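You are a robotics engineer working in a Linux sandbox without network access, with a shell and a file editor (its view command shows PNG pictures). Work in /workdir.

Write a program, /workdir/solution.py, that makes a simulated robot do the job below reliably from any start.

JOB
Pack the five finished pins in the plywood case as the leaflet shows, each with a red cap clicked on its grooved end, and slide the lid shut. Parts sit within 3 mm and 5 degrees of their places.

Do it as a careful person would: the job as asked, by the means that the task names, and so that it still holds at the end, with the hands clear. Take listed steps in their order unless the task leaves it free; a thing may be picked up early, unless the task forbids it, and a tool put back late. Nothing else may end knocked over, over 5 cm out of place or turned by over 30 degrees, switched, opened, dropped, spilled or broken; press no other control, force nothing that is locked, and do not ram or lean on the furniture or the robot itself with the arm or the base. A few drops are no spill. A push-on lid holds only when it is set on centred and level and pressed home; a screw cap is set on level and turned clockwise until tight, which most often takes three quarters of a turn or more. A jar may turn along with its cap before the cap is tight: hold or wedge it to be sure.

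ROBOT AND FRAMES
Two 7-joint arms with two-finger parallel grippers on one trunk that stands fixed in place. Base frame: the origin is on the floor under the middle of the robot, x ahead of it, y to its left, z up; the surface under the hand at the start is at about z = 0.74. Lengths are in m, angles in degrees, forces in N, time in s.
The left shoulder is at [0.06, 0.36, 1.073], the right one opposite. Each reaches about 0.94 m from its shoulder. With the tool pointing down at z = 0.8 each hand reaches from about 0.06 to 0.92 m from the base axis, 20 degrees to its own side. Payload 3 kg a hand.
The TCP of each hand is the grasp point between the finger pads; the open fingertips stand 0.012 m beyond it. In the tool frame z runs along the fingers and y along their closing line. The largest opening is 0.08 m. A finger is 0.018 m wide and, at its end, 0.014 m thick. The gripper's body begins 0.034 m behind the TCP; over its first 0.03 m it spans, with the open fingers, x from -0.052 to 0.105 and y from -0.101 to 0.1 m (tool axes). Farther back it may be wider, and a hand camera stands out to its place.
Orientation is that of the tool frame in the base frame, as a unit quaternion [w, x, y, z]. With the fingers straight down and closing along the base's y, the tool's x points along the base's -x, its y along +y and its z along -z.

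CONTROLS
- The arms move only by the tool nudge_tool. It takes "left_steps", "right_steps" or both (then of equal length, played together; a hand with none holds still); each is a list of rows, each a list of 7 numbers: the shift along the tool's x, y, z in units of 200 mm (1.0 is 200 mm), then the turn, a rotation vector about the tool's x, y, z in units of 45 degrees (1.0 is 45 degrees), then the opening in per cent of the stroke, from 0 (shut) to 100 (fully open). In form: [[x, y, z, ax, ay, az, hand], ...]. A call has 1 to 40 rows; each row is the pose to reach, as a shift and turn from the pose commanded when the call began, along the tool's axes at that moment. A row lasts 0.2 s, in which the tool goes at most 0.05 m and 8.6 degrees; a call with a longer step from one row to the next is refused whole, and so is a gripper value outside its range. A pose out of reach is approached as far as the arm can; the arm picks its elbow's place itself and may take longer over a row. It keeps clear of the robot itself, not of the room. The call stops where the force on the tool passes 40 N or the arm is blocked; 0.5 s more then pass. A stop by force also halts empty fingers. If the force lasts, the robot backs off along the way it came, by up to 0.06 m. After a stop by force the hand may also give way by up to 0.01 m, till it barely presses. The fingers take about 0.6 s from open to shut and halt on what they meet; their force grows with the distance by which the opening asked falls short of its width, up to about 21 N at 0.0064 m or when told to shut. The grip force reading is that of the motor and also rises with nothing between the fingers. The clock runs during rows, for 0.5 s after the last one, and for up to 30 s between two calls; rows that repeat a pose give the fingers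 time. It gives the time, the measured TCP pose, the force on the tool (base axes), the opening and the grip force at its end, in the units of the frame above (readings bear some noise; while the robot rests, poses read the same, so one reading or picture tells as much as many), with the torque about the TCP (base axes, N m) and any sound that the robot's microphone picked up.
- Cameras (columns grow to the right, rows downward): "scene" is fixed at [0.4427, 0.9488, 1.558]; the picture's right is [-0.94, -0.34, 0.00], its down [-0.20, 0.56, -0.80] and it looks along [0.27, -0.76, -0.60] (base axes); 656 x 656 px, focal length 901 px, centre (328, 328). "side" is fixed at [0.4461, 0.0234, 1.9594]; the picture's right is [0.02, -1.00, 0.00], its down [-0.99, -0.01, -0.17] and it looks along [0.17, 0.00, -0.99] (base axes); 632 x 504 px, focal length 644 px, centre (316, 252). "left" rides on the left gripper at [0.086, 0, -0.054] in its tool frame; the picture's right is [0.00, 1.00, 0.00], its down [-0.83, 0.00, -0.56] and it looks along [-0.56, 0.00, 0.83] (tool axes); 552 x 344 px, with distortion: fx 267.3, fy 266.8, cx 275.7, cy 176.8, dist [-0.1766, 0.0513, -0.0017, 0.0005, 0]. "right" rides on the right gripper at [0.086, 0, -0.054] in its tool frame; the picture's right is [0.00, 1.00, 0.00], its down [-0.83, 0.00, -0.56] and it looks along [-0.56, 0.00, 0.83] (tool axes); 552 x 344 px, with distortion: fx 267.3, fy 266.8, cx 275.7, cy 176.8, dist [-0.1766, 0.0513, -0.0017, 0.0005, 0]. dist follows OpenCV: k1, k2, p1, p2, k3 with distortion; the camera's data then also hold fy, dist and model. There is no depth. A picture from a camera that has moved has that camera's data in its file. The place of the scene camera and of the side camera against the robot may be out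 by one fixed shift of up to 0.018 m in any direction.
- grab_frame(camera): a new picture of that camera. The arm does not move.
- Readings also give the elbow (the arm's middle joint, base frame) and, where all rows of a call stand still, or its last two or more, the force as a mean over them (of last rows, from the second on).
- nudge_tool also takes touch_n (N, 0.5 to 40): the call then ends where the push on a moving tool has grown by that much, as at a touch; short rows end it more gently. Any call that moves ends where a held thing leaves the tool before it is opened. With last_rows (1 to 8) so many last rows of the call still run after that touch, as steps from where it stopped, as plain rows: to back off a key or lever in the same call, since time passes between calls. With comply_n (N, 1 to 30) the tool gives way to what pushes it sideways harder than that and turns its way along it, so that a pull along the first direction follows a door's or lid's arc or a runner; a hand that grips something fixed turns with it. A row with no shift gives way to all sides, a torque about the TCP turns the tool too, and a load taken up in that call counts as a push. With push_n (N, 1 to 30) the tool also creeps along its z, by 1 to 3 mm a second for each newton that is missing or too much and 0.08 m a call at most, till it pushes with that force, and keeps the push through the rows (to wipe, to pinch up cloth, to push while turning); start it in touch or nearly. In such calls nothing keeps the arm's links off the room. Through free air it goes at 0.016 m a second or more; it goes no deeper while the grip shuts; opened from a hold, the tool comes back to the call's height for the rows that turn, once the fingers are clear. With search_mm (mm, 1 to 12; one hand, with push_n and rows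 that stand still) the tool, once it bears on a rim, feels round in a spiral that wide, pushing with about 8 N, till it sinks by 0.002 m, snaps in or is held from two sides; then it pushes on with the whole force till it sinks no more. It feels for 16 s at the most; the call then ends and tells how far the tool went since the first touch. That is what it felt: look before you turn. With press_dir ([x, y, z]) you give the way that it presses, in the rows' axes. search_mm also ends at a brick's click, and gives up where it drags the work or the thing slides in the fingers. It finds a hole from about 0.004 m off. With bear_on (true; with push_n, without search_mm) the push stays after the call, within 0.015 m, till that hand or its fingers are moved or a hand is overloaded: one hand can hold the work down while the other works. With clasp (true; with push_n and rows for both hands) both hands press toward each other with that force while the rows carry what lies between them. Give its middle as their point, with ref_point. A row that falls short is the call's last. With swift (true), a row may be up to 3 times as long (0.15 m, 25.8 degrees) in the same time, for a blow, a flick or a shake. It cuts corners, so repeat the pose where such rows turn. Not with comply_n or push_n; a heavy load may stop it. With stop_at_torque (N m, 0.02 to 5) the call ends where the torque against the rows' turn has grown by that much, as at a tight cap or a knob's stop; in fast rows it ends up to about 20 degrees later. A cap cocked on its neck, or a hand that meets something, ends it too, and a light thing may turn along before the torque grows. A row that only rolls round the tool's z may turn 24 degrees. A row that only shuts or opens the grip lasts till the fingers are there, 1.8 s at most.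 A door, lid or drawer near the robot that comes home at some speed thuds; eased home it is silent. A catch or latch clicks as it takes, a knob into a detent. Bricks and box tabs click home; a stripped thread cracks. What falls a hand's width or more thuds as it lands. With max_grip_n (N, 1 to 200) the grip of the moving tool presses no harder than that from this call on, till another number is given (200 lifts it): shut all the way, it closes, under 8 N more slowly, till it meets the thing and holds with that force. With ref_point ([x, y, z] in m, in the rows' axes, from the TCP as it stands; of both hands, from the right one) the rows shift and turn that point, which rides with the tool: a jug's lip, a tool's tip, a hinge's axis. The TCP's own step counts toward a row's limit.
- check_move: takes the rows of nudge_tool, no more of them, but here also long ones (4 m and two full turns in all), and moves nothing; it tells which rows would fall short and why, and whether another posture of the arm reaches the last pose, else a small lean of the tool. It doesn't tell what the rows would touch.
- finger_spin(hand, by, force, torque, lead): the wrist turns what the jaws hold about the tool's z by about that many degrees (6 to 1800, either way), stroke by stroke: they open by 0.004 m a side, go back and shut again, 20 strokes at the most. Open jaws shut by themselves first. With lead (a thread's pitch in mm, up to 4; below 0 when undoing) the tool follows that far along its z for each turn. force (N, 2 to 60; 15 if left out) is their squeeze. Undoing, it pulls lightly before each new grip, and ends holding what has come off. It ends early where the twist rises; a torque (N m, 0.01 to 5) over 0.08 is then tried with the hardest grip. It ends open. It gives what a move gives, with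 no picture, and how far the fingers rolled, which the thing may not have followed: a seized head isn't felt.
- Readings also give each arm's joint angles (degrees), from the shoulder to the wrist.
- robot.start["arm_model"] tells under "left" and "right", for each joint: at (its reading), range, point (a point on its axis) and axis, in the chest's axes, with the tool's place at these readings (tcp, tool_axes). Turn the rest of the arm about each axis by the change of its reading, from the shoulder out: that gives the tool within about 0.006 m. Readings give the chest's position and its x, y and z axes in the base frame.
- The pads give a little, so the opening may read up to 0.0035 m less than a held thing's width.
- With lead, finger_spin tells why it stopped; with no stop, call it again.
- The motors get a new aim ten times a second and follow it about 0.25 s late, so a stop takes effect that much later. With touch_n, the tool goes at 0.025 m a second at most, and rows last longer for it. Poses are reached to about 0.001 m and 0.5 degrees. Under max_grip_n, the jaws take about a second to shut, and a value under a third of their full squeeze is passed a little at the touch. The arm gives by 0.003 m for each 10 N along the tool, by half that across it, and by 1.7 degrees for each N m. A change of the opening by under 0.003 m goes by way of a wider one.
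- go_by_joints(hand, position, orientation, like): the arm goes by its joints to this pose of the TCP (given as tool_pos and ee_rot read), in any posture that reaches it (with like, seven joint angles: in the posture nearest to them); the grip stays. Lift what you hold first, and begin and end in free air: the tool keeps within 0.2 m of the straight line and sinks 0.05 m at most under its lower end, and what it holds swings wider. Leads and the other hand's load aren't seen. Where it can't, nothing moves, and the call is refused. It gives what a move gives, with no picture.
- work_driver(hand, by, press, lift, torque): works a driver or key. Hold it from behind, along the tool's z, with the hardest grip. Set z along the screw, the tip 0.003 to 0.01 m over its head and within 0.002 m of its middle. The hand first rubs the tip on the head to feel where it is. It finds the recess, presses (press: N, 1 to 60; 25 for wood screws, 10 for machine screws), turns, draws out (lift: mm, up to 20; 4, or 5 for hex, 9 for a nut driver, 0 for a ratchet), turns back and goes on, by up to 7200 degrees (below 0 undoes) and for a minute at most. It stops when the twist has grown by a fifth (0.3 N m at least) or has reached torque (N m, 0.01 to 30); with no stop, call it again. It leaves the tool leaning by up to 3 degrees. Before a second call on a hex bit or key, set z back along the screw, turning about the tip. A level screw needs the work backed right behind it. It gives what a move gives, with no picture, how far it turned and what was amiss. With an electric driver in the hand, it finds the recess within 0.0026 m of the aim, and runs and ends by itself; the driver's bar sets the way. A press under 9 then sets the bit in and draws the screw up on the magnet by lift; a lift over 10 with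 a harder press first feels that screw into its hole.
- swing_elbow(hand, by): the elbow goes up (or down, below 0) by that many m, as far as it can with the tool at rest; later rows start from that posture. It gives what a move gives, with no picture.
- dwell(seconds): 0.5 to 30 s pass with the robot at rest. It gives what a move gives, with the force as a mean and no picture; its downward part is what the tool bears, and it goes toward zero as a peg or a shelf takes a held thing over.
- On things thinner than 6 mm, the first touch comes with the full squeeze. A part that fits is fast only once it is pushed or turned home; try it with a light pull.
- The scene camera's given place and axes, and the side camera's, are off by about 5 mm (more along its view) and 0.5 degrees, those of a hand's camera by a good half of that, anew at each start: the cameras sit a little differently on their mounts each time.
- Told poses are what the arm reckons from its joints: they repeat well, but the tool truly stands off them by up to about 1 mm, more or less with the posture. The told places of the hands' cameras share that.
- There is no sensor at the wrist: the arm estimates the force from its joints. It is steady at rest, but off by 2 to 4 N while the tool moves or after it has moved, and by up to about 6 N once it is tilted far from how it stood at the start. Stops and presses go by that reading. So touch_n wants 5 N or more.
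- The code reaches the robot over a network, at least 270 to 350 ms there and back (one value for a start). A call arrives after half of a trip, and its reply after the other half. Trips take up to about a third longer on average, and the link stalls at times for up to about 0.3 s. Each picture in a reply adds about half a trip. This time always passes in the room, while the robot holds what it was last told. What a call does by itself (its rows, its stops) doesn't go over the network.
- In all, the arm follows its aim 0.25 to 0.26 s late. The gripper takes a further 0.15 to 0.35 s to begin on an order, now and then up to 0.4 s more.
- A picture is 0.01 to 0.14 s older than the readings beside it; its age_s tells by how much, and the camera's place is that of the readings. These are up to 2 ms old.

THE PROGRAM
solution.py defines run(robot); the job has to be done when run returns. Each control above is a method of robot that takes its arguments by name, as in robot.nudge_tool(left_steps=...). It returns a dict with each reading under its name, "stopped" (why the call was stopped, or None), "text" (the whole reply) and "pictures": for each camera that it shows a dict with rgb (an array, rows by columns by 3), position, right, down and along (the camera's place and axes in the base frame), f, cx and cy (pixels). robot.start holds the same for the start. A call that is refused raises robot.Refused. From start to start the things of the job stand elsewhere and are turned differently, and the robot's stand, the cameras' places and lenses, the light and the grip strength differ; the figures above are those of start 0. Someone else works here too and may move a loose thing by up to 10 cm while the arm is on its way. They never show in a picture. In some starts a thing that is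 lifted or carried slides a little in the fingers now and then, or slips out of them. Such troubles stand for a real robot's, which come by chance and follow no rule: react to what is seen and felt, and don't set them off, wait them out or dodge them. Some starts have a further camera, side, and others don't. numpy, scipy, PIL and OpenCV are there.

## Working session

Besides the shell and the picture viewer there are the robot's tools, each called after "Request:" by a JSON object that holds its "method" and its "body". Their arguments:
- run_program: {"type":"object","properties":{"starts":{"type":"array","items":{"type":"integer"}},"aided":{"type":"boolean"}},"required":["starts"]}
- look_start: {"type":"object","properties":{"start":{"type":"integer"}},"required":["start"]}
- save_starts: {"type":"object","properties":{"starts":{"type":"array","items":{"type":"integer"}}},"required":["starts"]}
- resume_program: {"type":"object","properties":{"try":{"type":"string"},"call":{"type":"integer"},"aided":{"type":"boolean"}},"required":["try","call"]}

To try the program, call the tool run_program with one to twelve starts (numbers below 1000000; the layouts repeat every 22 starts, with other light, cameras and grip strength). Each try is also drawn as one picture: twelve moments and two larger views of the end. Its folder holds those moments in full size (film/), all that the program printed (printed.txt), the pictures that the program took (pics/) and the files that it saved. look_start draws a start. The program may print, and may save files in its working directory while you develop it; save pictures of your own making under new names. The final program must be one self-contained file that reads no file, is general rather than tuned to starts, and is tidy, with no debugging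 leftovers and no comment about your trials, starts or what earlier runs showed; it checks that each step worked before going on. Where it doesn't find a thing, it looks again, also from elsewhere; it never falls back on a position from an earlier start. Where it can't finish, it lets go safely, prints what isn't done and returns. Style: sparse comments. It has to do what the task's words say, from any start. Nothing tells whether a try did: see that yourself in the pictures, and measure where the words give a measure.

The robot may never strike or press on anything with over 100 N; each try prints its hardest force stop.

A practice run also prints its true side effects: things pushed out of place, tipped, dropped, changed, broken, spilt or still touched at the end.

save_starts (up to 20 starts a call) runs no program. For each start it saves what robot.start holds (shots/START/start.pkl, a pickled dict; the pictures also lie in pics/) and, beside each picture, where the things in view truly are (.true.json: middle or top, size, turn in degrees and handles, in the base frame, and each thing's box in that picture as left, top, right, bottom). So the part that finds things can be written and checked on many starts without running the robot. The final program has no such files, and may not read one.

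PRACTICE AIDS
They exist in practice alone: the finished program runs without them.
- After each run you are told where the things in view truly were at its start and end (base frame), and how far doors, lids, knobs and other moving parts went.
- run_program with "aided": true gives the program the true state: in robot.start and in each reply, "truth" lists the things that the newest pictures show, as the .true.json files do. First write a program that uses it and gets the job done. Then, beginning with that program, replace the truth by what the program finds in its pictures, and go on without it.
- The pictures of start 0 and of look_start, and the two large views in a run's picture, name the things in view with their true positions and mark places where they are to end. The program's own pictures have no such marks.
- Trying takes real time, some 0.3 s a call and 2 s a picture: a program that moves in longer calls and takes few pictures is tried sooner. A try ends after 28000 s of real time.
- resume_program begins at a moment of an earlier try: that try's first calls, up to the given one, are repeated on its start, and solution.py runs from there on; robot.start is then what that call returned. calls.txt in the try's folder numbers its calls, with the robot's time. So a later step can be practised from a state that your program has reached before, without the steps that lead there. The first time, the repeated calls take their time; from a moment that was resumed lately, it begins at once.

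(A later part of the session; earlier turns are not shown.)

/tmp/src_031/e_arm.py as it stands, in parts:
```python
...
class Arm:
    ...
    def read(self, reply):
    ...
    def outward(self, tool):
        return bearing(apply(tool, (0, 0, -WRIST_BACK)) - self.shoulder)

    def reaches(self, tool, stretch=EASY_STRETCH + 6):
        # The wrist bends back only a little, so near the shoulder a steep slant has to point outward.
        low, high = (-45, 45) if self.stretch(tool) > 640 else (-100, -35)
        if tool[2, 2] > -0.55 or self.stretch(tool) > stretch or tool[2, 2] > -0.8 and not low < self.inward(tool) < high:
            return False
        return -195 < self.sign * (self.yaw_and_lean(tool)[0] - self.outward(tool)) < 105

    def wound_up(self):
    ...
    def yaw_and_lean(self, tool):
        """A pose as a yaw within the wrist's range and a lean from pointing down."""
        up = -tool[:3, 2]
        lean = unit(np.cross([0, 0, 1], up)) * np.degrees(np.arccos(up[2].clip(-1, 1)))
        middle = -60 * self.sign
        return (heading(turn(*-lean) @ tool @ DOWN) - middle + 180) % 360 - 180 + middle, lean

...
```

```bash
cd /workdir; cat > /tmp/e1.py <<'EOF'
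import re
p='src/e_arm.py'
s=open(p).read()
old="        return -195 < self.sign * (self.yaw_and_lean(tool)[0] - self.outward(tool)) < 105\n"
new="        yaw = self.sign * self.yaw_and_lean(tool)[0]\n        return -228 < yaw < 108 and -195 < yaw - self.sign * self.outward(tool) < 105\n"
assert old in s
open(p,'w').write(s.replace(old,new))
EOF
python3 /tmp/e1.py; cat tools/build.sh; cat tools/plan_test.py; time ./py tools/plan_test.py 2>&1 | tail -30
```

```text
#!/bin/bash
# build.sh final | build.sh [extra dev files]
cd /workdir
if [ "$1" = final ]; then cat src/[a-z]_*.py > solution.py; else cat src/[a-z]_*.py "$@" dev/debug.py > solution.py; fi
python3 -m py_compile solution.py && wc -l solution.py
from dev import *
import layouts
class R:
    start=pickle.load(open('/workdir/shots/0/start.pkl','rb'))
lean=lambda t:np.degrees(np.arccos(np.clip(-t[2,2],-1,1)))
job=Job(R)
for n in (map(int,sys.argv[1:]) if sys.argv[1:] else range(22)):
    t0=time.time()
    b=job.bench=Bench(); b.loose=true_things(n); case=b.one('case')
    try: goal,bl=work_place(b,job.tools)
    except Setback as e: print(n,e); continue
    out=f'{n} {show(case.pose)[[0,1,5]].round().astype(int)}->{show(goal)[[0,1,5]].round().astype(int)} {[t.kind for t in bl] or ""}'
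    for t in bl:
        g=job.choose_grasp([t])
        if not g: out+=' NOGRASP'; continue
        arm=g.arm; arm.load=g.hold.load; b.loose.remove(t); arm.tool=t.pose@g.hold.tool; p0=t.pose
        t.pose=squared(t.kind,free_spot(b,arm,goal)@arm.load.grip); arm.load=None; b.loose.append(t)
        out+=' %.0f>%.0f%s '%(g.merit,apart(p0,t.pose),'' if t.stands() else 'NOSTAND')
    case.pose=goal
    def combs(kind):
        o=''
        for k in range(2):
          try:
            for _ in range(6):
                g=job.choose_grasp(b.all(kind))
                if g and g.hold.cost<AWKWARD: break
                t=min(b.all(kind),key=lambda c:c.pose[0,3]); arm=job.left if t.pose[1,3]>0 else job.right
                pl=rake_plan(arm,t,b)
                if not pl: raise Setback('norake')
                al,sk,p,mv=pl; o+=' [%d %d %d s%.0f i%.0f'%(al,sk,p,arm.stretch(hook(t,al,sk,p,HOOK_GAP)),arm.inward(hook(t,al,sk,p,HOOK_GAP)))
                gl=dragged(t,mv).pose; o+=' d%.0f]'%apart(gl,t.pose); t.pose=gl
            o+=' %s%.0f/l%.0f/%.0f'%(g.arm.side[0],g.merit,lean(g.thing.pose@g.hold.tool),-g.hold.load.grip[0,3]); b.loose.remove(g.thing)
          except Setback as e: o+=' '+str(e).upper(); b.loose.remove(t)
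        return o
    out+=combs('beech comb')+' |'
    for k in range(5):
        g=job.choose_grasp(b.all('cap')); out+=' %s%.0f'%(g.arm.side[0],g.merit) if g else ' NOCAP'; b.loose.remove(g.thing); b.drawn+=1
    out+=' |'+combs('black comb'); g=job.choose_grasp(b.all('lid')); out+=' lid %.0f'%g.merit if g else ' NOLID'
    print(out,'%.0fs'%(time.time()-t0),flush=True)
0 [792 -37  -6]->[670 -60  -6]  r9/l4/16 [-28 0 42 s695 i-12 d85] r10/l0/16 | l10 l10 l10 l10 l9 | l-2/l8/16 [0 0 36 s690 i-15 d68] l9/l4/16 lid 10 1s
1 [751  -5 -15]->[670 -70   0]  r10/l0/16 r9/l4/16 | l10 l10 l10 l10 l9 | l7/l4/16 [-12 36 42 s704 i-25 d30] [0 20 42 s694 i7 d32] l-14/l8/48 lid 10 1s
2 [750 -29   8]->[690 -30   6]  r10/l0/16 [0 0 30 s676 i-0 d50] r10/l0/16 | l10 l10 l10 l10 l5 | l4/l8/16 [0 36 42 s702 i-23 d32] [0 0 36 s690 i16 d55] l9/l4/16 lid 10 1s
3 [785 -41   5]->[680 -50   6]  r10/l0/16 [0 0 30 s669 i8 d45] r10/l0/16 | l10 l10 l10 l10 l10 | l7/l4/16 [0 0 30 s692 i-16 d45] l9/l4/16 lid 10 0s
4 [780 -31   4]->[680 -50   6]  r10/l0/16 [0 0 42 s691 i24 d80] r10/l0/16 | l10 l10 l10 l10 l4 | l4/l8/16 [28 0 42 s691 i-33 d65] l9/l4/16 lid 10 1s
5 [755 -14   8]->[680 -40  18]  r10/l0/16 [0 0 30 s692 i-11 d60] r10/l0/16 | l10 l10 l9 l9 l9 | l5/l4/16 [0 0 42 s695 i-11 d65] l9/l4/16 lid 10 1s
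6 [798 -45   1]->[690 -40   0]  r10/l0/16 [0 0 42 s696 i-27 d75] r10/l0/16 | l10 l10 l9 l10 l9 | l2/l8/16 [28 0 42 s702 i-35 d68] l2/l8/16 lid 10 1s
7 [754   6   8]->[700   0   6]  r9/l4/16 [0 0 30 s690 i-10 d60] r10/l0/16 | l10 l10 l10 l9 l0 | l6/l4/16 [28 0 42 s694 i-21 d60] l2/l8/16 lid 10 2s
8 [780 -42   9]->[670 -60  12]  r10/l0/16 [0 0 36 s694 i-5 d75] r10/l0/16 | l10 l10 l10 l9 l9 | l2/l8/16 [0 0 36 s691 i-13 d45] l2/l8/16 lid 10 1s
9 [832   0  -1]->[700 -20   0] ['cap'] 4>134  r10/l0/16 r9/l4/16 | l10 l10 l10 l10 l10 | l9/l4/16 [0 0 36 s688 i-7 d70] l10/l0/16 lid 10 1s
10 [791 -32   0]->[690 -40   0]  r10/l0/16 [0 0 36 s687 i-32 d55] r10/l0/16 | l10 l10 l10 l10 l10 | l10/l0/16 [28 20 42 s709 i-30 d23] [28 0 42 s696 i-31 d85] l10/l0/16 lid 10 1s
11 [789 -21 -16]->[680 -50   6]  r10/l0/16 r9/l4/16 | l10 l10 l10 l10 l9 | l4/l8/16 [0 20 42 s701 i-36 d32] [0 0 36 s690 i-16 d55] l3/l4/16 lid 10 1s
12 [755 -26  -7]->[690 -30  -6]  r10/l0/16 [0 0 30 s690 i5 d60] r10/l0/16 | l10 l10 l10 l9 l6 | l9/l0/16 [16 0 42 s693 i-20 d65] l9/l4/16 lid 10 1s
13 [787 -19 -31]->[680 -50   0]  r10/l0/16 [0 0 30 s681 i-2 d55] r10/l0/16 | l10 l10 l10 l9 l4 | l10/l0/16 [0 0 30 s665 i-1 d35] l10/l0/16 lid 10 1s
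14 [781 -22 -28]->[700   0 -24] ['cap'] 10>51  r10/l0/16 [12 -36 42 s704 i-33 d30] [0 0 42 s691 i20 d70] r10/l0/16 | l10 l10 l10 l10 l9 | l4/l8/16 [0 20 42 s691 i-19 d32] [0 0 30 s683 i2 d55] l10/l0/16 lid 10 1s
15 [752  -9  -3]->[680 -40  18]  r10/l0/16 r-9/l8/48 | l10 l10 l10 l9 l0 | l10/l0/16 [0 0 30 s668 i-3 d40] l10/l0/16 lid 10 1s
16 [793 -28 -22]->[700  10 -24]  r10/l0/16 [0 0 36 s694 i-34 d60] r10/l0/16 | l10 l10 l10 l10 l10 | l10/l0/16 [0 20 42 s694 i-25 d32] [0 0 30 s688 i-5 d60] l10/l0/16 lid 10 0s
17 [809 -49   1]->[660 -70   6] ['beech comb'] 5>294  r10/l0/16 r10/l0/16 | l10 l10 l10 l10 l9 | l3/l0/-16 [0 0 30 s693 i-16 d60] l10/l0/16 lid 10 1s
18 [777 -28  -9]->[680 -30 -12]  r10/l0/16 r-9/l8/48 | l10 l10 l10 l10 l10 | l7/l4/16 [12 20 42 s702 i-41 d30] [0 0 42 s695 i-34 d55] l7/l4/16 lid 10 0s
19 [763 -44   8]->[680 -50   6] ['cap'] 10>96  r10/l0/16 [-12 -20 42 s698 i-27 d30] [0 0 36 s690 i-19 d65] r10/l0/16 | l10 l10 l10 l9 l9 | l10/l0/16 [16 0 42 s695 i-20 d65] l8/l4/16 lid 10 2s
20 [753 -26 -20]->[690 -30   0]  r3/l0/16 r7/l8/16 | l10 l10 l10 l10 l10 | l-17/l4/48 [0 36 42 s710 i-32 d32] [0 0 42 s692 i8 d50] l2/l8/16 lid 10 1s
21 [810 -49   1]->[660 -70   6] ['cap'] 10>47  r10/l0/16 r7/l8/16 | l10 l10 l10 l9 l8 | l4/l8/16 [0 0 42 s698 i-3 d85] l9/l0/16 lid 10 2s
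real	0m24.708s
user	0m24.546s
sys	0m0.068s
```

```bash
cd /workdir; cat dev/debug.py; tools/build.sh; cp -r src /tmp/src_038
```

```text
import pickle as _pk, sys as _sys, time as _time
np.set_printoptions(precision=1, suppress=True, linewidth=220)
_LOG = []; _OUT = open('trace.txt', 'w'); _N = [0]; _SNAP = {}; _JOB = [None]
def _where(depth=2):
    f = _sys._getframe(depth); names = []
    while f and len(names) < 3:
        n = f.f_code.co_name
        if not n.startswith(('_', '<')) and n not in ('move', 'play', 'go_by_joints', 'read', 'work', 'pack_next', 'look_from', 'refit'): names.append(n)
        f = f.f_back
    return '<'.join(names)
def note(*a):
    print(*a, file=_OUT); _OUT.flush()
def _show(p): return np.r_[p[:3, 3] - [0, 0, TABLE], untwist(p)[3:]]
_read, _look, _fit = Arm.read, Arm.look, fit
def _r(self, reply):
    _N[0] += 1
    try: _read(self, reply)
    finally:
        y, l = self.yaw_and_lean(self.tool)
        note('%3d %5.1f' % (_N[0] - 2, reply['time_s']), self.side[0], _where(), self.tool[:3, 3] - [0, 0, TABLE], 'yaw %.1f' % y, l[:2], 'w %.1f' % self.opening,
             'F', np.array(reply[self.side + '_contact_force']), 'q', *self.joints.round().astype(int), self.heard, (self.stopped or '')[:130])
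def _state(job):
    b = job.bench
    return dict(loose=[(t.kind, t.pose, t.score) for t in b.loose], packed=[SEATING.index(p) for p in b.packed], drawn=b.drawn, capped=b.capped, home=job.home,
                leads={k: list(v) for k, v in job.leads.items()}, arms=[(a.mount, a.table, a.jaws, a.load and (a.load.kind, a.load.grip, a.load.width, a.load.handy, a.load.pass_on)) for a in (job.left, job.right)])
def _l(self):
    before = self.tool; shot = _look(self); _N[0] += 1
    shot.number = _N[0] - 2
    _LOG.append(dict(n=shot.number, side=self.side, opening=self.opening, mount=self.mount, table=self.table, truth=_TRUTH[0], where=_where(), fits=[],
                     state=_JOB[0] and _state(_JOB[0])))
    shot.entry = _LOG[-1]
    note('%3d LOOK' % shot.number, self.side[0], _where(), 'drift', untwist(inv(before) @ self.tool)[:3])
    return shot
_TRUTH = [None]
def _p(self):
    r = self.robot.grab_frame(camera=self.side); _TRUTH[0] = r.get('truth'); return r['pictures'][self.side]
Arm.picture = _p
_NAMES = {'case': ('case', 29), 'lid': ('lid', 12), 'beech comb': ('beech', 10), 'black comb': ('black', 8.5), 'cap': ('cap', 9), 'pin': ('pin', 75), 'capped pin': ('pin', 75)}
def _true(t):
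    if not _TRUTH[0] or t.kind not in _NAMES: return ''
    name, h = _NAMES[t.kind]; c = apply(t.pose, (0, 0, h))
    T = [o for o in _TRUTH[0] if name in o['name']]
    if not T: return ''
    o = min(T, key=lambda o: np.linalg.norm(1000 * np.array(o['centre']) - c))
    return 'ERR %s tilt %s/%.0f' % (c - 1000 * np.array(o['centre']), o['tilt'], np.degrees(np.arccos(t.pose[2, 2].clip(-1, 1)))) + ('' if 'pin' in t.kind or t.kind == 'cap' else ' yaw %.1f' % (heading(t.pose) - o['yaw'] - 90))
def _tell(shots, t, guess, ab=np.eye(4)):
    for shot in shots:
        if hasattr(shot, 'entry'): shot.entry['fits'].append((t.kind, t.pose, t.score))
    note('      fit', _where(3), t.kind, _show(t.pose), 'd', untwist(inv(guess @ ab) @ t.pose @ ab), '%.2f' % t.score, _true(t))
    return t
def fit(shots, kind, guess, give, spans=None, about=ORIGIN, others=()):
    t = _fit(shots, kind, guess, give, spans, about, others)
    f = _sys._getframe(1)
    if {f.f_code.co_name, f.f_back.f_code.co_name} & {'fit_held', 'refit', 'find_stray'}: return t
    return _tell(shots, t, guess, about)
_fit_held, _refit, _find_stray = fit_held, refit, find_stray
def fit_held(shot, kind, grip):
    t, s = _fit_held(shot, kind, grip)
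    return _tell([shot], t, shot.tool @ grip, inv(grip) @ shift(z=4)), s
def refit(shot, thing, slack, others):
    return _tell([shot], _refit(shot, thing, slack, others), thing.pose, thing.shape.middle)
def find_stray(shots, table, kind, place, known):
    t0 = _time.time(); t = _find_stray(shots, table, kind, place, known)
    shots[-1].entry['stray'] = (kind, place, [(k.kind, k.pose) for k in known])
    note('      STRAY', kind, np.array(place), 'found' if t else 'none', '%.0fs' % (_time.time() - t0))
    return t and _tell(shots, t, t.pose)
Arm.read, Arm.look = _r, _l
_init, _next, _draw_back = Job.__init__, Job.pack_next, Job.draw_back
def _i(self, robot):
    _init(self, robot); _JOB[0] = self
    s = globals().get('RESUME')
    if s:
        s = _pk.loads(s); b = self.bench; _N[0] += s['n']
        b.loose, b.packed, b.drawn, b.capped, self.home, self.leads = [Thing(*t) for t in s['loose']], [SEATING[k] for k in s['packed']], s['drawn'], s['capped'], s['home'], s['leads']
        for a, (mount, table, jaws, load) in zip((self.left, self.right), s['arms']):
            a.mount, a.table, a.jaws, a.load = mount, table, jaws, load and Load(*load[:3], *(load[3:] if len(load) > 4 else ()))
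def _n(self):
    _SNAP[_N[0] - 2] = dict(_state(self), n=_N[0] - 2); note('      SNAP', _N[0] - 2, self.bench.todo()[0].kind, len(self.bench.packed))
    _next(self)
Job.__init__, Job.pack_next = _i, _n
_tackle, _hunt = Handler.tackle, Scout.hunt
def _snap(self, why):
    _SNAP[_N[0] - 2] = dict(_state(self), n=_N[0] - 2); note('      SNAP', _N[0] - 2, why)
def _t(self, things):
    if not things[0].stands(): _snap(self, 'tackle ' + things[0].kind)
    return _tackle(self, things)
def _h(self, kind):
    _snap(self, 'hunt ' + kind); return _hunt(self, kind)
Handler.tackle, Scout.hunt = _t, _h
_print = print
def print(*a, **k):
    if 'file' not in k: _print('[%d]' % (_N[0] - 2), *a); _print('#####', *a, file=_OUT)
    else: _print(*a, **k)
_run = run
def run(robot):
    try: _run(robot)
    finally: _pk.dump(_LOG, open('log.pkl', 'wb')); _pk.dump(_SNAP, open('snap.pkl', 'wb'))
2009 solution.py
```

Request:
{"method": "run_program", "body": {"starts": [103,106,104,107,109,102]}}

```text
start 103: the program ran to its end; ended at 824 s after 377 calls; force stops 0; side effects: none; picture: runs/038_start103/film.png
truly, at the start (base frame, m): plywood case middle [0.752, -0.009, 0.769], turned -93.0 degrees; beech comb middle [0.802, -0.239, 0.75], turned -89.0 degrees; black comb middle [0.81, 0.206, 0.748], turned -101.0 degrees; beech comb middle [0.87, -0.289, 0.75], turned -68.0 degrees; black comb middle [0.866, 0.27, 0.748], turned -94.0 degrees; finished steel pin middle [0.724, 0.316, 0.823], turned -96.0 degrees; finished steel pin middle [0.719, 0.271, 0.823], turned -96.0 degrees; finished steel pin middle [0.714, 0.227, 0.823], turned -96.0 degrees; finished steel pin middle [0.71, 0.182, 0.823], turned -96.0 degrees; finished steel pin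 middle [0.705, 0.137, 0.823], turned -96.0 degrees; sliding plywood lid middle [0.659, -0.261, 0.752], turned -84.0 degrees; red end cap middle [0.701, 0.411, 0.749], turned -63.0 degrees; red end cap middle [0.64, 0.286, 0.749], turned -69.0 degrees; red end cap middle [0.633, 0.118, 0.749], turned -88.0 degrees; red end cap middle [0.586, 0.218, 0.749], turned -115.0 degrees; red end cap middle [0.576, 0.084, 0.749], turned -53.0 degrees
truly, at the end (base frame, m): plywood case middle [0.752, -0.009, 0.769], turned -94.0 degrees; beech comb middle [0.79, -0.012, 0.756], turned -94.0 degrees; black comb middle [0.79, -0.012, 0.775], turned -94.0 degrees; beech comb middle [0.714, -0.007, 0.756], turned 86.0 degrees; black comb middle [0.714, -0.007, 0.775], turned -94.0 degrees; finished steel pin middle [0.755, 0.054, 0.766], turned -94.0 degrees; finished steel pin middle [0.748, -0.074, 0.766], turned -94.0 degrees; finished steel pin middle [0.753, 0.022, 0.766], turned -94.0 degrees; finished steel pin middle [0.75, -0.042, 0.766], turned -94.0 degrees; finished steel pin middle [0.751, -0.01, 0.766], turned -94.0 degrees; sliding plywood lid middle [0.748, -0.01, 0.798], turned -94.0 degrees; red end cap middle [0.822, 0.018, 0.766], turned -94.0 degrees; red end cap middle [0.817, -0.078, 0.766], turned -94.0 degrees; red end cap middle [0.82, -0.014, 0.766], turned -94.0 degrees; red end cap middle [0.824, 0.05, 0.766], turned -94.0 degrees; red end cap middle [0.819, -0.046, 0.766], turned 86.0 degrees
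[40] Setback: the beech comb left the fingers.
[146] Setback: the capped pin has shifted in the fingers.
[279] Setback: the capped pin has shifted in the fingers.
[352] Setback: the lid has shifted in the fingers.

start 106: the program ran to its end; ended at 795 s after 368 calls; force stops 0; side effects: none; picture: runs/038_start106/film.png
truly, at the start (base frame, m): plywood case middle [0.777, -0.028, 0.769], turned -99.0 degrees; beech comb middle [0.784, -0.276, 0.75], turned -91.0 degrees; black comb middle [0.84, 0.227, 0.748], turned -86.0 degrees; beech comb middle [0.871, -0.292, 0.75], turned -59.0 degrees; black comb middle [0.927, 0.236, 0.748], turned -80.0 degrees; finished steel pin middle [0.748, 0.301, 0.823], turned -87.0 degrees; finished steel pin middle [0.751, 0.256, 0.823], turned -87.0 degrees; finished steel pin middle [0.753, 0.211, 0.823], turned -87.0 degrees; finished steel pin middle [0.756, 0.166, 0.823], turned -87.0 degrees; finished steel pin middle [0.758, 0.121, 0.823], turned -87.0 degrees; sliding plywood lid middle [0.643, -0.258, 0.752], turned -90.0 degrees; red end cap middle [0.68, 0.299, 0.749], turned -124.0 degrees; red end cap middle [0.565, 0.26, 0.749], turned -109.0 degrees; red end cap middle [0.567, 0.166, 0.749], turned -54.0 degrees; red end cap middle [0.634, 0.251, 0.749], turned -91.0 degrees; red end cap middle [0.555, 0.082, 0.749], turned -105.0 degrees
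truly, at the end (base frame, m): plywood case middle [0.778, -0.027, 0.769], turned -98.0 degrees; beech comb middle [0.816, -0.032, 0.756], turned -98.0 degrees; black comb middle [0.816, -0.032, 0.775], turned -98.0 degrees; beech comb middle [0.74, -0.022, 0.756], turned 82.0 degrees; black comb middle [0.74, -0.022, 0.775], turned -98.0 degrees; finished steel pin middle [0.787, 0.037, 0.766], turned -98.0 degrees; finished steel pin middle [0.769, -0.09, 0.766], turned -98.0 degrees; finished steel pin middle [0.782, 0.005, 0.766], turned -98.0 degrees; finished steel pin middle [0.773, -0.058, 0.766], turned -98.0 degrees; finished steel pin middle [0.778, -0.027, 0.766], turned -98.0 degrees; sliding plywood lid middle [0.774, -0.026, 0.798], turned -98.0 degrees; red end cap middle [0.842, -0.068, 0.766], turned -98.0 degrees; red end cap middle [0.837, -0.1, 0.766], turned -98.0 degrees; red end cap middle [0.855, 0.027, 0.766], turned 82.0 degrees; red end cap middle [0.851, -0.004, 0.766], turned -98.0 degrees; red end cap middle [0.846, -0.036, 0.766], turned -98.0 degrees
[99] Setback: the capped pin has shifted in the fingers.
[320] Setback: the lid left the fingers.
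[343] Setback: the lid has shifted in the fingers.

start 104: the program ran to its end; ended at 684 s after 309 calls; force stops 0; side effects: none; picture: runs/038_start104/film.png
truly, at the start (base frame, m): plywood case middle [0.793, -0.028, 0.769], turned -112.0 degrees; beech comb middle [0.802, -0.269, 0.75], turned -89.0 degrees; black comb middle [0.915, 0.241, 0.748], turned -94.0 degrees; beech comb middle [0.893, -0.25, 0.75], turned -112.0 degrees; black comb middle [0.82, 0.246, 0.748], turned -64.0 degrees; finished steel pin middle [0.719, 0.351, 0.823], turned -97.0 degrees; finished steel pin middle [0.713, 0.307, 0.823], turned -97.0 degrees; finished steel pin middle [0.708, 0.262, 0.823], turned -97.0 degrees; finished steel pin middle [0.703, 0.217, 0.823], turned -97.0 degrees; finished steel pin middle [0.697, 0.173, 0.823], turned -97.0 degrees; sliding plywood lid middle [0.67, -0.324, 0.752], turned -83.0 degrees; red end cap middle [0.592, 0.269, 0.749], turned -105.0 degrees; red end cap middle [0.631, 0.316, 0.749], turned -66.0 degrees; red end cap middle [0.585, 0.23, 0.749], turned -85.0 degrees; red end cap middle [0.582, 0.153, 0.749], turned -71.0 degrees; red end cap middle [0.614, 0.195, 0.749], turned -97.0 degrees
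truly, at the end (base frame, m): plywood case middle [0.792, -0.028, 0.769], turned -112.0 degrees; beech comb middle [0.828, -0.042, 0.756], turned -111.0 degrees; black comb middle [0.757, -0.014, 0.775], turned -111.0 degrees; beech comb middle [0.757, -0.014, 0.756], turned -111.0 degrees; black comb middle [0.828, -0.042, 0.775], turned -111.0 degrees; finished steel pin middle [0.815, 0.032, 0.766], turned -111.0 degrees; finished steel pin middle [0.768, -0.087, 0.766], turned -111.0 degrees; finished steel pin middle [0.803, 0.002, 0.766], turned -111.0 degrees; finished steel pin middle [0.779, -0.057, 0.766], turned -111.0 degrees; finished steel pin middle [0.791, -0.028, 0.766], turned -111.0 degrees; sliding plywood lid middle [0.788, -0.027, 0.798], turned -112.0 degrees; red end cap middle [0.856, -0.053, 0.766], turned -111.0 degrees; red end cap middle [0.879, 0.007, 0.766], turned -112.0 degrees; red end cap middle [0.843, -0.082, 0.766], turned -112.0 degrees; red end cap middle [0.832, -0.112, 0.766], turned -111.0 degrees; red end cap middle [0.867, -0.023, 0.766], turned -111.0 degrees

start 107: the program ran to its end; ended at 979 s after 441 calls; force stops 0; side effects: none; picture: runs/038_start107/film.png
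truly, at the start (base frame, m): plywood case middle [0.763, -0.044, 0.769], turned -82.0 degrees; beech comb middle [0.79, -0.263, 0.75], turned -88.0 degrees; black comb middle [0.829, 0.262, 0.748], turned -104.0 degrees; beech comb middle [0.919, -0.218, 0.75], turned -87.0 degrees; black comb middle [0.9, 0.198, 0.748], turned -83.0 degrees; finished steel pin middle [0.741, 0.364, 0.823], turned -89.0 degrees; finished steel pin middle [0.742, 0.319, 0.823], turned -89.0 degrees; finished steel pin middle [0.743, 0.274, 0.823], turned -89.0 degrees; finished steel pin middle [0.744, 0.229, 0.823], turned -89.0 degrees; finished steel pin middle [0.746, 0.184, 0.823], turned -89.0 degrees; sliding plywood lid middle [0.632, -0.31, 0.752], turned -88.0 degrees; red end cap middle [0.758, 0.424, 0.749], turned -102.0 degrees; red end cap middle [0.58, 0.308, 0.749], turned -102.0 degrees; red end cap middle [0.587, 0.113, 0.749], turned -101.0 degrees; red end cap middle [0.617, 0.24, 0.749], turned -106.0 degrees; red end cap middle [0.604, 0.021, 0.749], turned -54.0 degrees
truly, at the end (base frame, m): plywood case middle [0.762, -0.044, 0.769], turned -82.0 degrees; beech comb middle [0.8, -0.039, 0.756], turned -82.0 degrees; black comb middle [0.8, -0.039, 0.775], turned -82.0 degrees; beech comb middle [0.725, -0.05, 0.756], turned -82.0 degrees; black comb middle [0.724, -0.05, 0.775], turned -82.0 degrees; finished steel pin middle [0.75, 0.019, 0.766], turned -82.0 degrees; finished steel pin middle [0.769, -0.108, 0.766], turned -82.0 degrees; finished steel pin middle [0.755, -0.013, 0.766], turned -82.0 degrees; finished steel pin middle [0.764, -0.076, 0.766], turned -82.0 degrees; finished steel pin middle [0.759, -0.045, 0.766], turned -82.0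 degrees; sliding plywood lid middle [0.758, -0.045, 0.798], turned -82.0 degrees; red end cap middle [0.827, -0.035, 0.766], turned -82.0 degrees; red end cap middle [0.837, -0.098, 0.766], turned -82.0 degrees; red end cap middle [0.823, -0.003, 0.766], turned -82.0 degrees; red end cap middle [0.818, 0.028, 0.766], turned -82.0 degrees; red end cap middle [0.832, -0.067, 0.766], turned -82.0 degrees
[258] Setback: the capped pin has shifted in the fingers.
[284] Setback: the black comb left the fingers.
[329] Setback: the black comb left the fingers.
[351] Setback: the black comb left the fingers.

start 109: the program ran to its end; ended at 681 s after 310 calls; force stops 0; side effects: none; picture: runs/038_start109/film.png
truly, at the start (base frame, m): plywood case middle [0.81, -0.049, 0.769], turned -89.0 degrees; beech comb middle [0.797, -0.25, 0.75], turned -90.0 degrees; black comb middle [0.846, 0.232, 0.748], turned -90.0 degrees; beech comb middle [0.852, -0.273, 0.75], turned -72.0 degrees; black comb middle [0.891, 0.155, 0.748], turned -101.0 degrees; finished steel pin middle [0.765, 0.33, 0.823], turned -105.0 degrees; finished steel pin middle [0.754, 0.287, 0.823], turned -105.0 degrees; finished steel pin middle [0.742, 0.243, 0.823], turned -105.0 degrees; finished steel pin middle [0.731, 0.2, 0.823], turned -105.0 degrees; finished steel pin middle [0.72, 0.156, 0.823], turned -105.0 degrees; sliding plywood lid middle [0.656, -0.368, 0.752], turned -73.0 degrees; red end cap middle [0.589, 0.306, 0.749], turned -71.0 degrees; red end cap middle [0.556, 0.185, 0.749], turned -96.0 degrees; red end cap middle [0.598, 0.256, 0.749], turned -107.0 degrees; red end cap middle [0.647, 0.083, 0.749], turned -71.0 degrees; red end cap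 middle [0.596, 0.028, 0.749], turned -58.0 degrees
truly, at the end (base frame, m): plywood case middle [0.809, -0.047, 0.769], turned -89.0 degrees; beech comb middle [0.847, -0.046, 0.756], turned -89.0 degrees; black comb middle [0.847, -0.046, 0.775], turned -89.0 degrees; beech comb middle [0.771, -0.048, 0.756], turned -89.0 degrees; black comb middle [0.771, -0.048, 0.775], turned 91.0 degrees; finished steel pin middle [0.804, 0.017, 0.766], turned -89.0 degrees; finished steel pin middle [0.807, -0.111, 0.766], turned -89.0 degrees; finished steel pin middle [0.805, -0.015, 0.766], turned -89.0 degrees; finished steel pin middle [0.807, -0.079, 0.766], turned -89.0 degrees; finished steel pin middle [0.806, -0.047, 0.766], turned -89.0 degrees; sliding plywood lid middle [0.805, -0.048, 0.798], turned -89.0 degrees; red end cap middle [0.874, -0.014, 0.766], turned -89.0 degrees; red end cap middle [0.873, 0.018, 0.766], turned -89.0 degrees; red end cap middle [0.876, -0.11, 0.766], turned -89.0 degrees; red end cap middle [0.875, -0.046, 0.766], turned 91.0 degrees; red end cap middle [0.876, -0.078, 0.766], turned -89.0 degrees

start 102: the program ran to its end; ended at 804 s after 354 calls; force stops 0; side effects: none; picture: runs/038_start102/film.png
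truly, at the start (base frame, m): plywood case middle [0.781, -0.022, 0.769], turned -118.0 degrees; beech comb middle [0.782, -0.263, 0.75], turned -92.0 degrees; black comb middle [0.852, 0.252, 0.748], turned -89.0 degrees; beech comb middle [0.932, -0.261, 0.75], turned -77.0 degrees; black comb middle [0.907, 0.217, 0.748], turned -101.0 degrees; finished steel pin middle [0.7, 0.338, 0.823], turned -84.0 degrees; finished steel pin middle [0.705, 0.294, 0.823], turned -84.0 degrees; finished steel pin middle [0.71, 0.249, 0.823], turned -84.0 degrees; finished steel pin middle [0.715, 0.204, 0.823], turned -84.0 degrees; finished steel pin middle [0.72, 0.159, 0.823], turned -84.0 degrees; sliding plywood lid middle [0.657, -0.318, 0.752], turned -80.0 degrees; red end cap middle [0.678, 0.394, 0.749], turned -79.0 degrees; red end cap middle [0.563, 0.237, 0.749], turned -61.0 degrees; red end cap middle [0.55, 0.168, 0.749], turned -87.0 degrees; red end cap middle [0.627, 0.214, 0.749], turned -124.0 degrees; red end cap middle [0.626, 0.055, 0.749], turned -70.0 degrees
truly, at the end (base frame, m): plywood case middle [0.781, -0.021, 0.769], turned -118.0 degrees; beech comb middle [0.815, -0.039, 0.756], turned -118.0 degrees; black comb middle [0.815, -0.039, 0.775], turned -118.0 degrees; beech comb middle [0.748, -0.004, 0.756], turned 62.0 degrees; black comb middle [0.747, -0.004, 0.775], turned -118.0 degrees; finished steel pin middle [0.808, 0.037, 0.766], turned -118.0 degrees; finished steel pin middle [0.749, -0.077, 0.766], turned -118.0 degrees; finished steel pin middle [0.793, 0.008, 0.766], turned -118.0 degrees; finished steel pin middle [0.764, -0.049, 0.766], turned -118.0 degrees; finished steel pin middle [0.78, -0.021, 0.766], turned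 -118.0 degrees; sliding plywood lid middle [0.777, -0.02, 0.798], turned -118.0 degrees; red end cap middle [0.841, -0.053, 0.766], turned 62.0 degrees; red end cap middle [0.869, 0.004, 0.766], turned 62.0 degrees; red end cap middle [0.81, -0.109, 0.766], turned -118.0 degrees; red end cap middle [0.825, -0.081, 0.766], turned -118.0 degrees; red end cap middle [0.855, -0.024, 0.766], turned -118.0 degrees
[117] Setback: the capped pin has shifted in the fingers.
```

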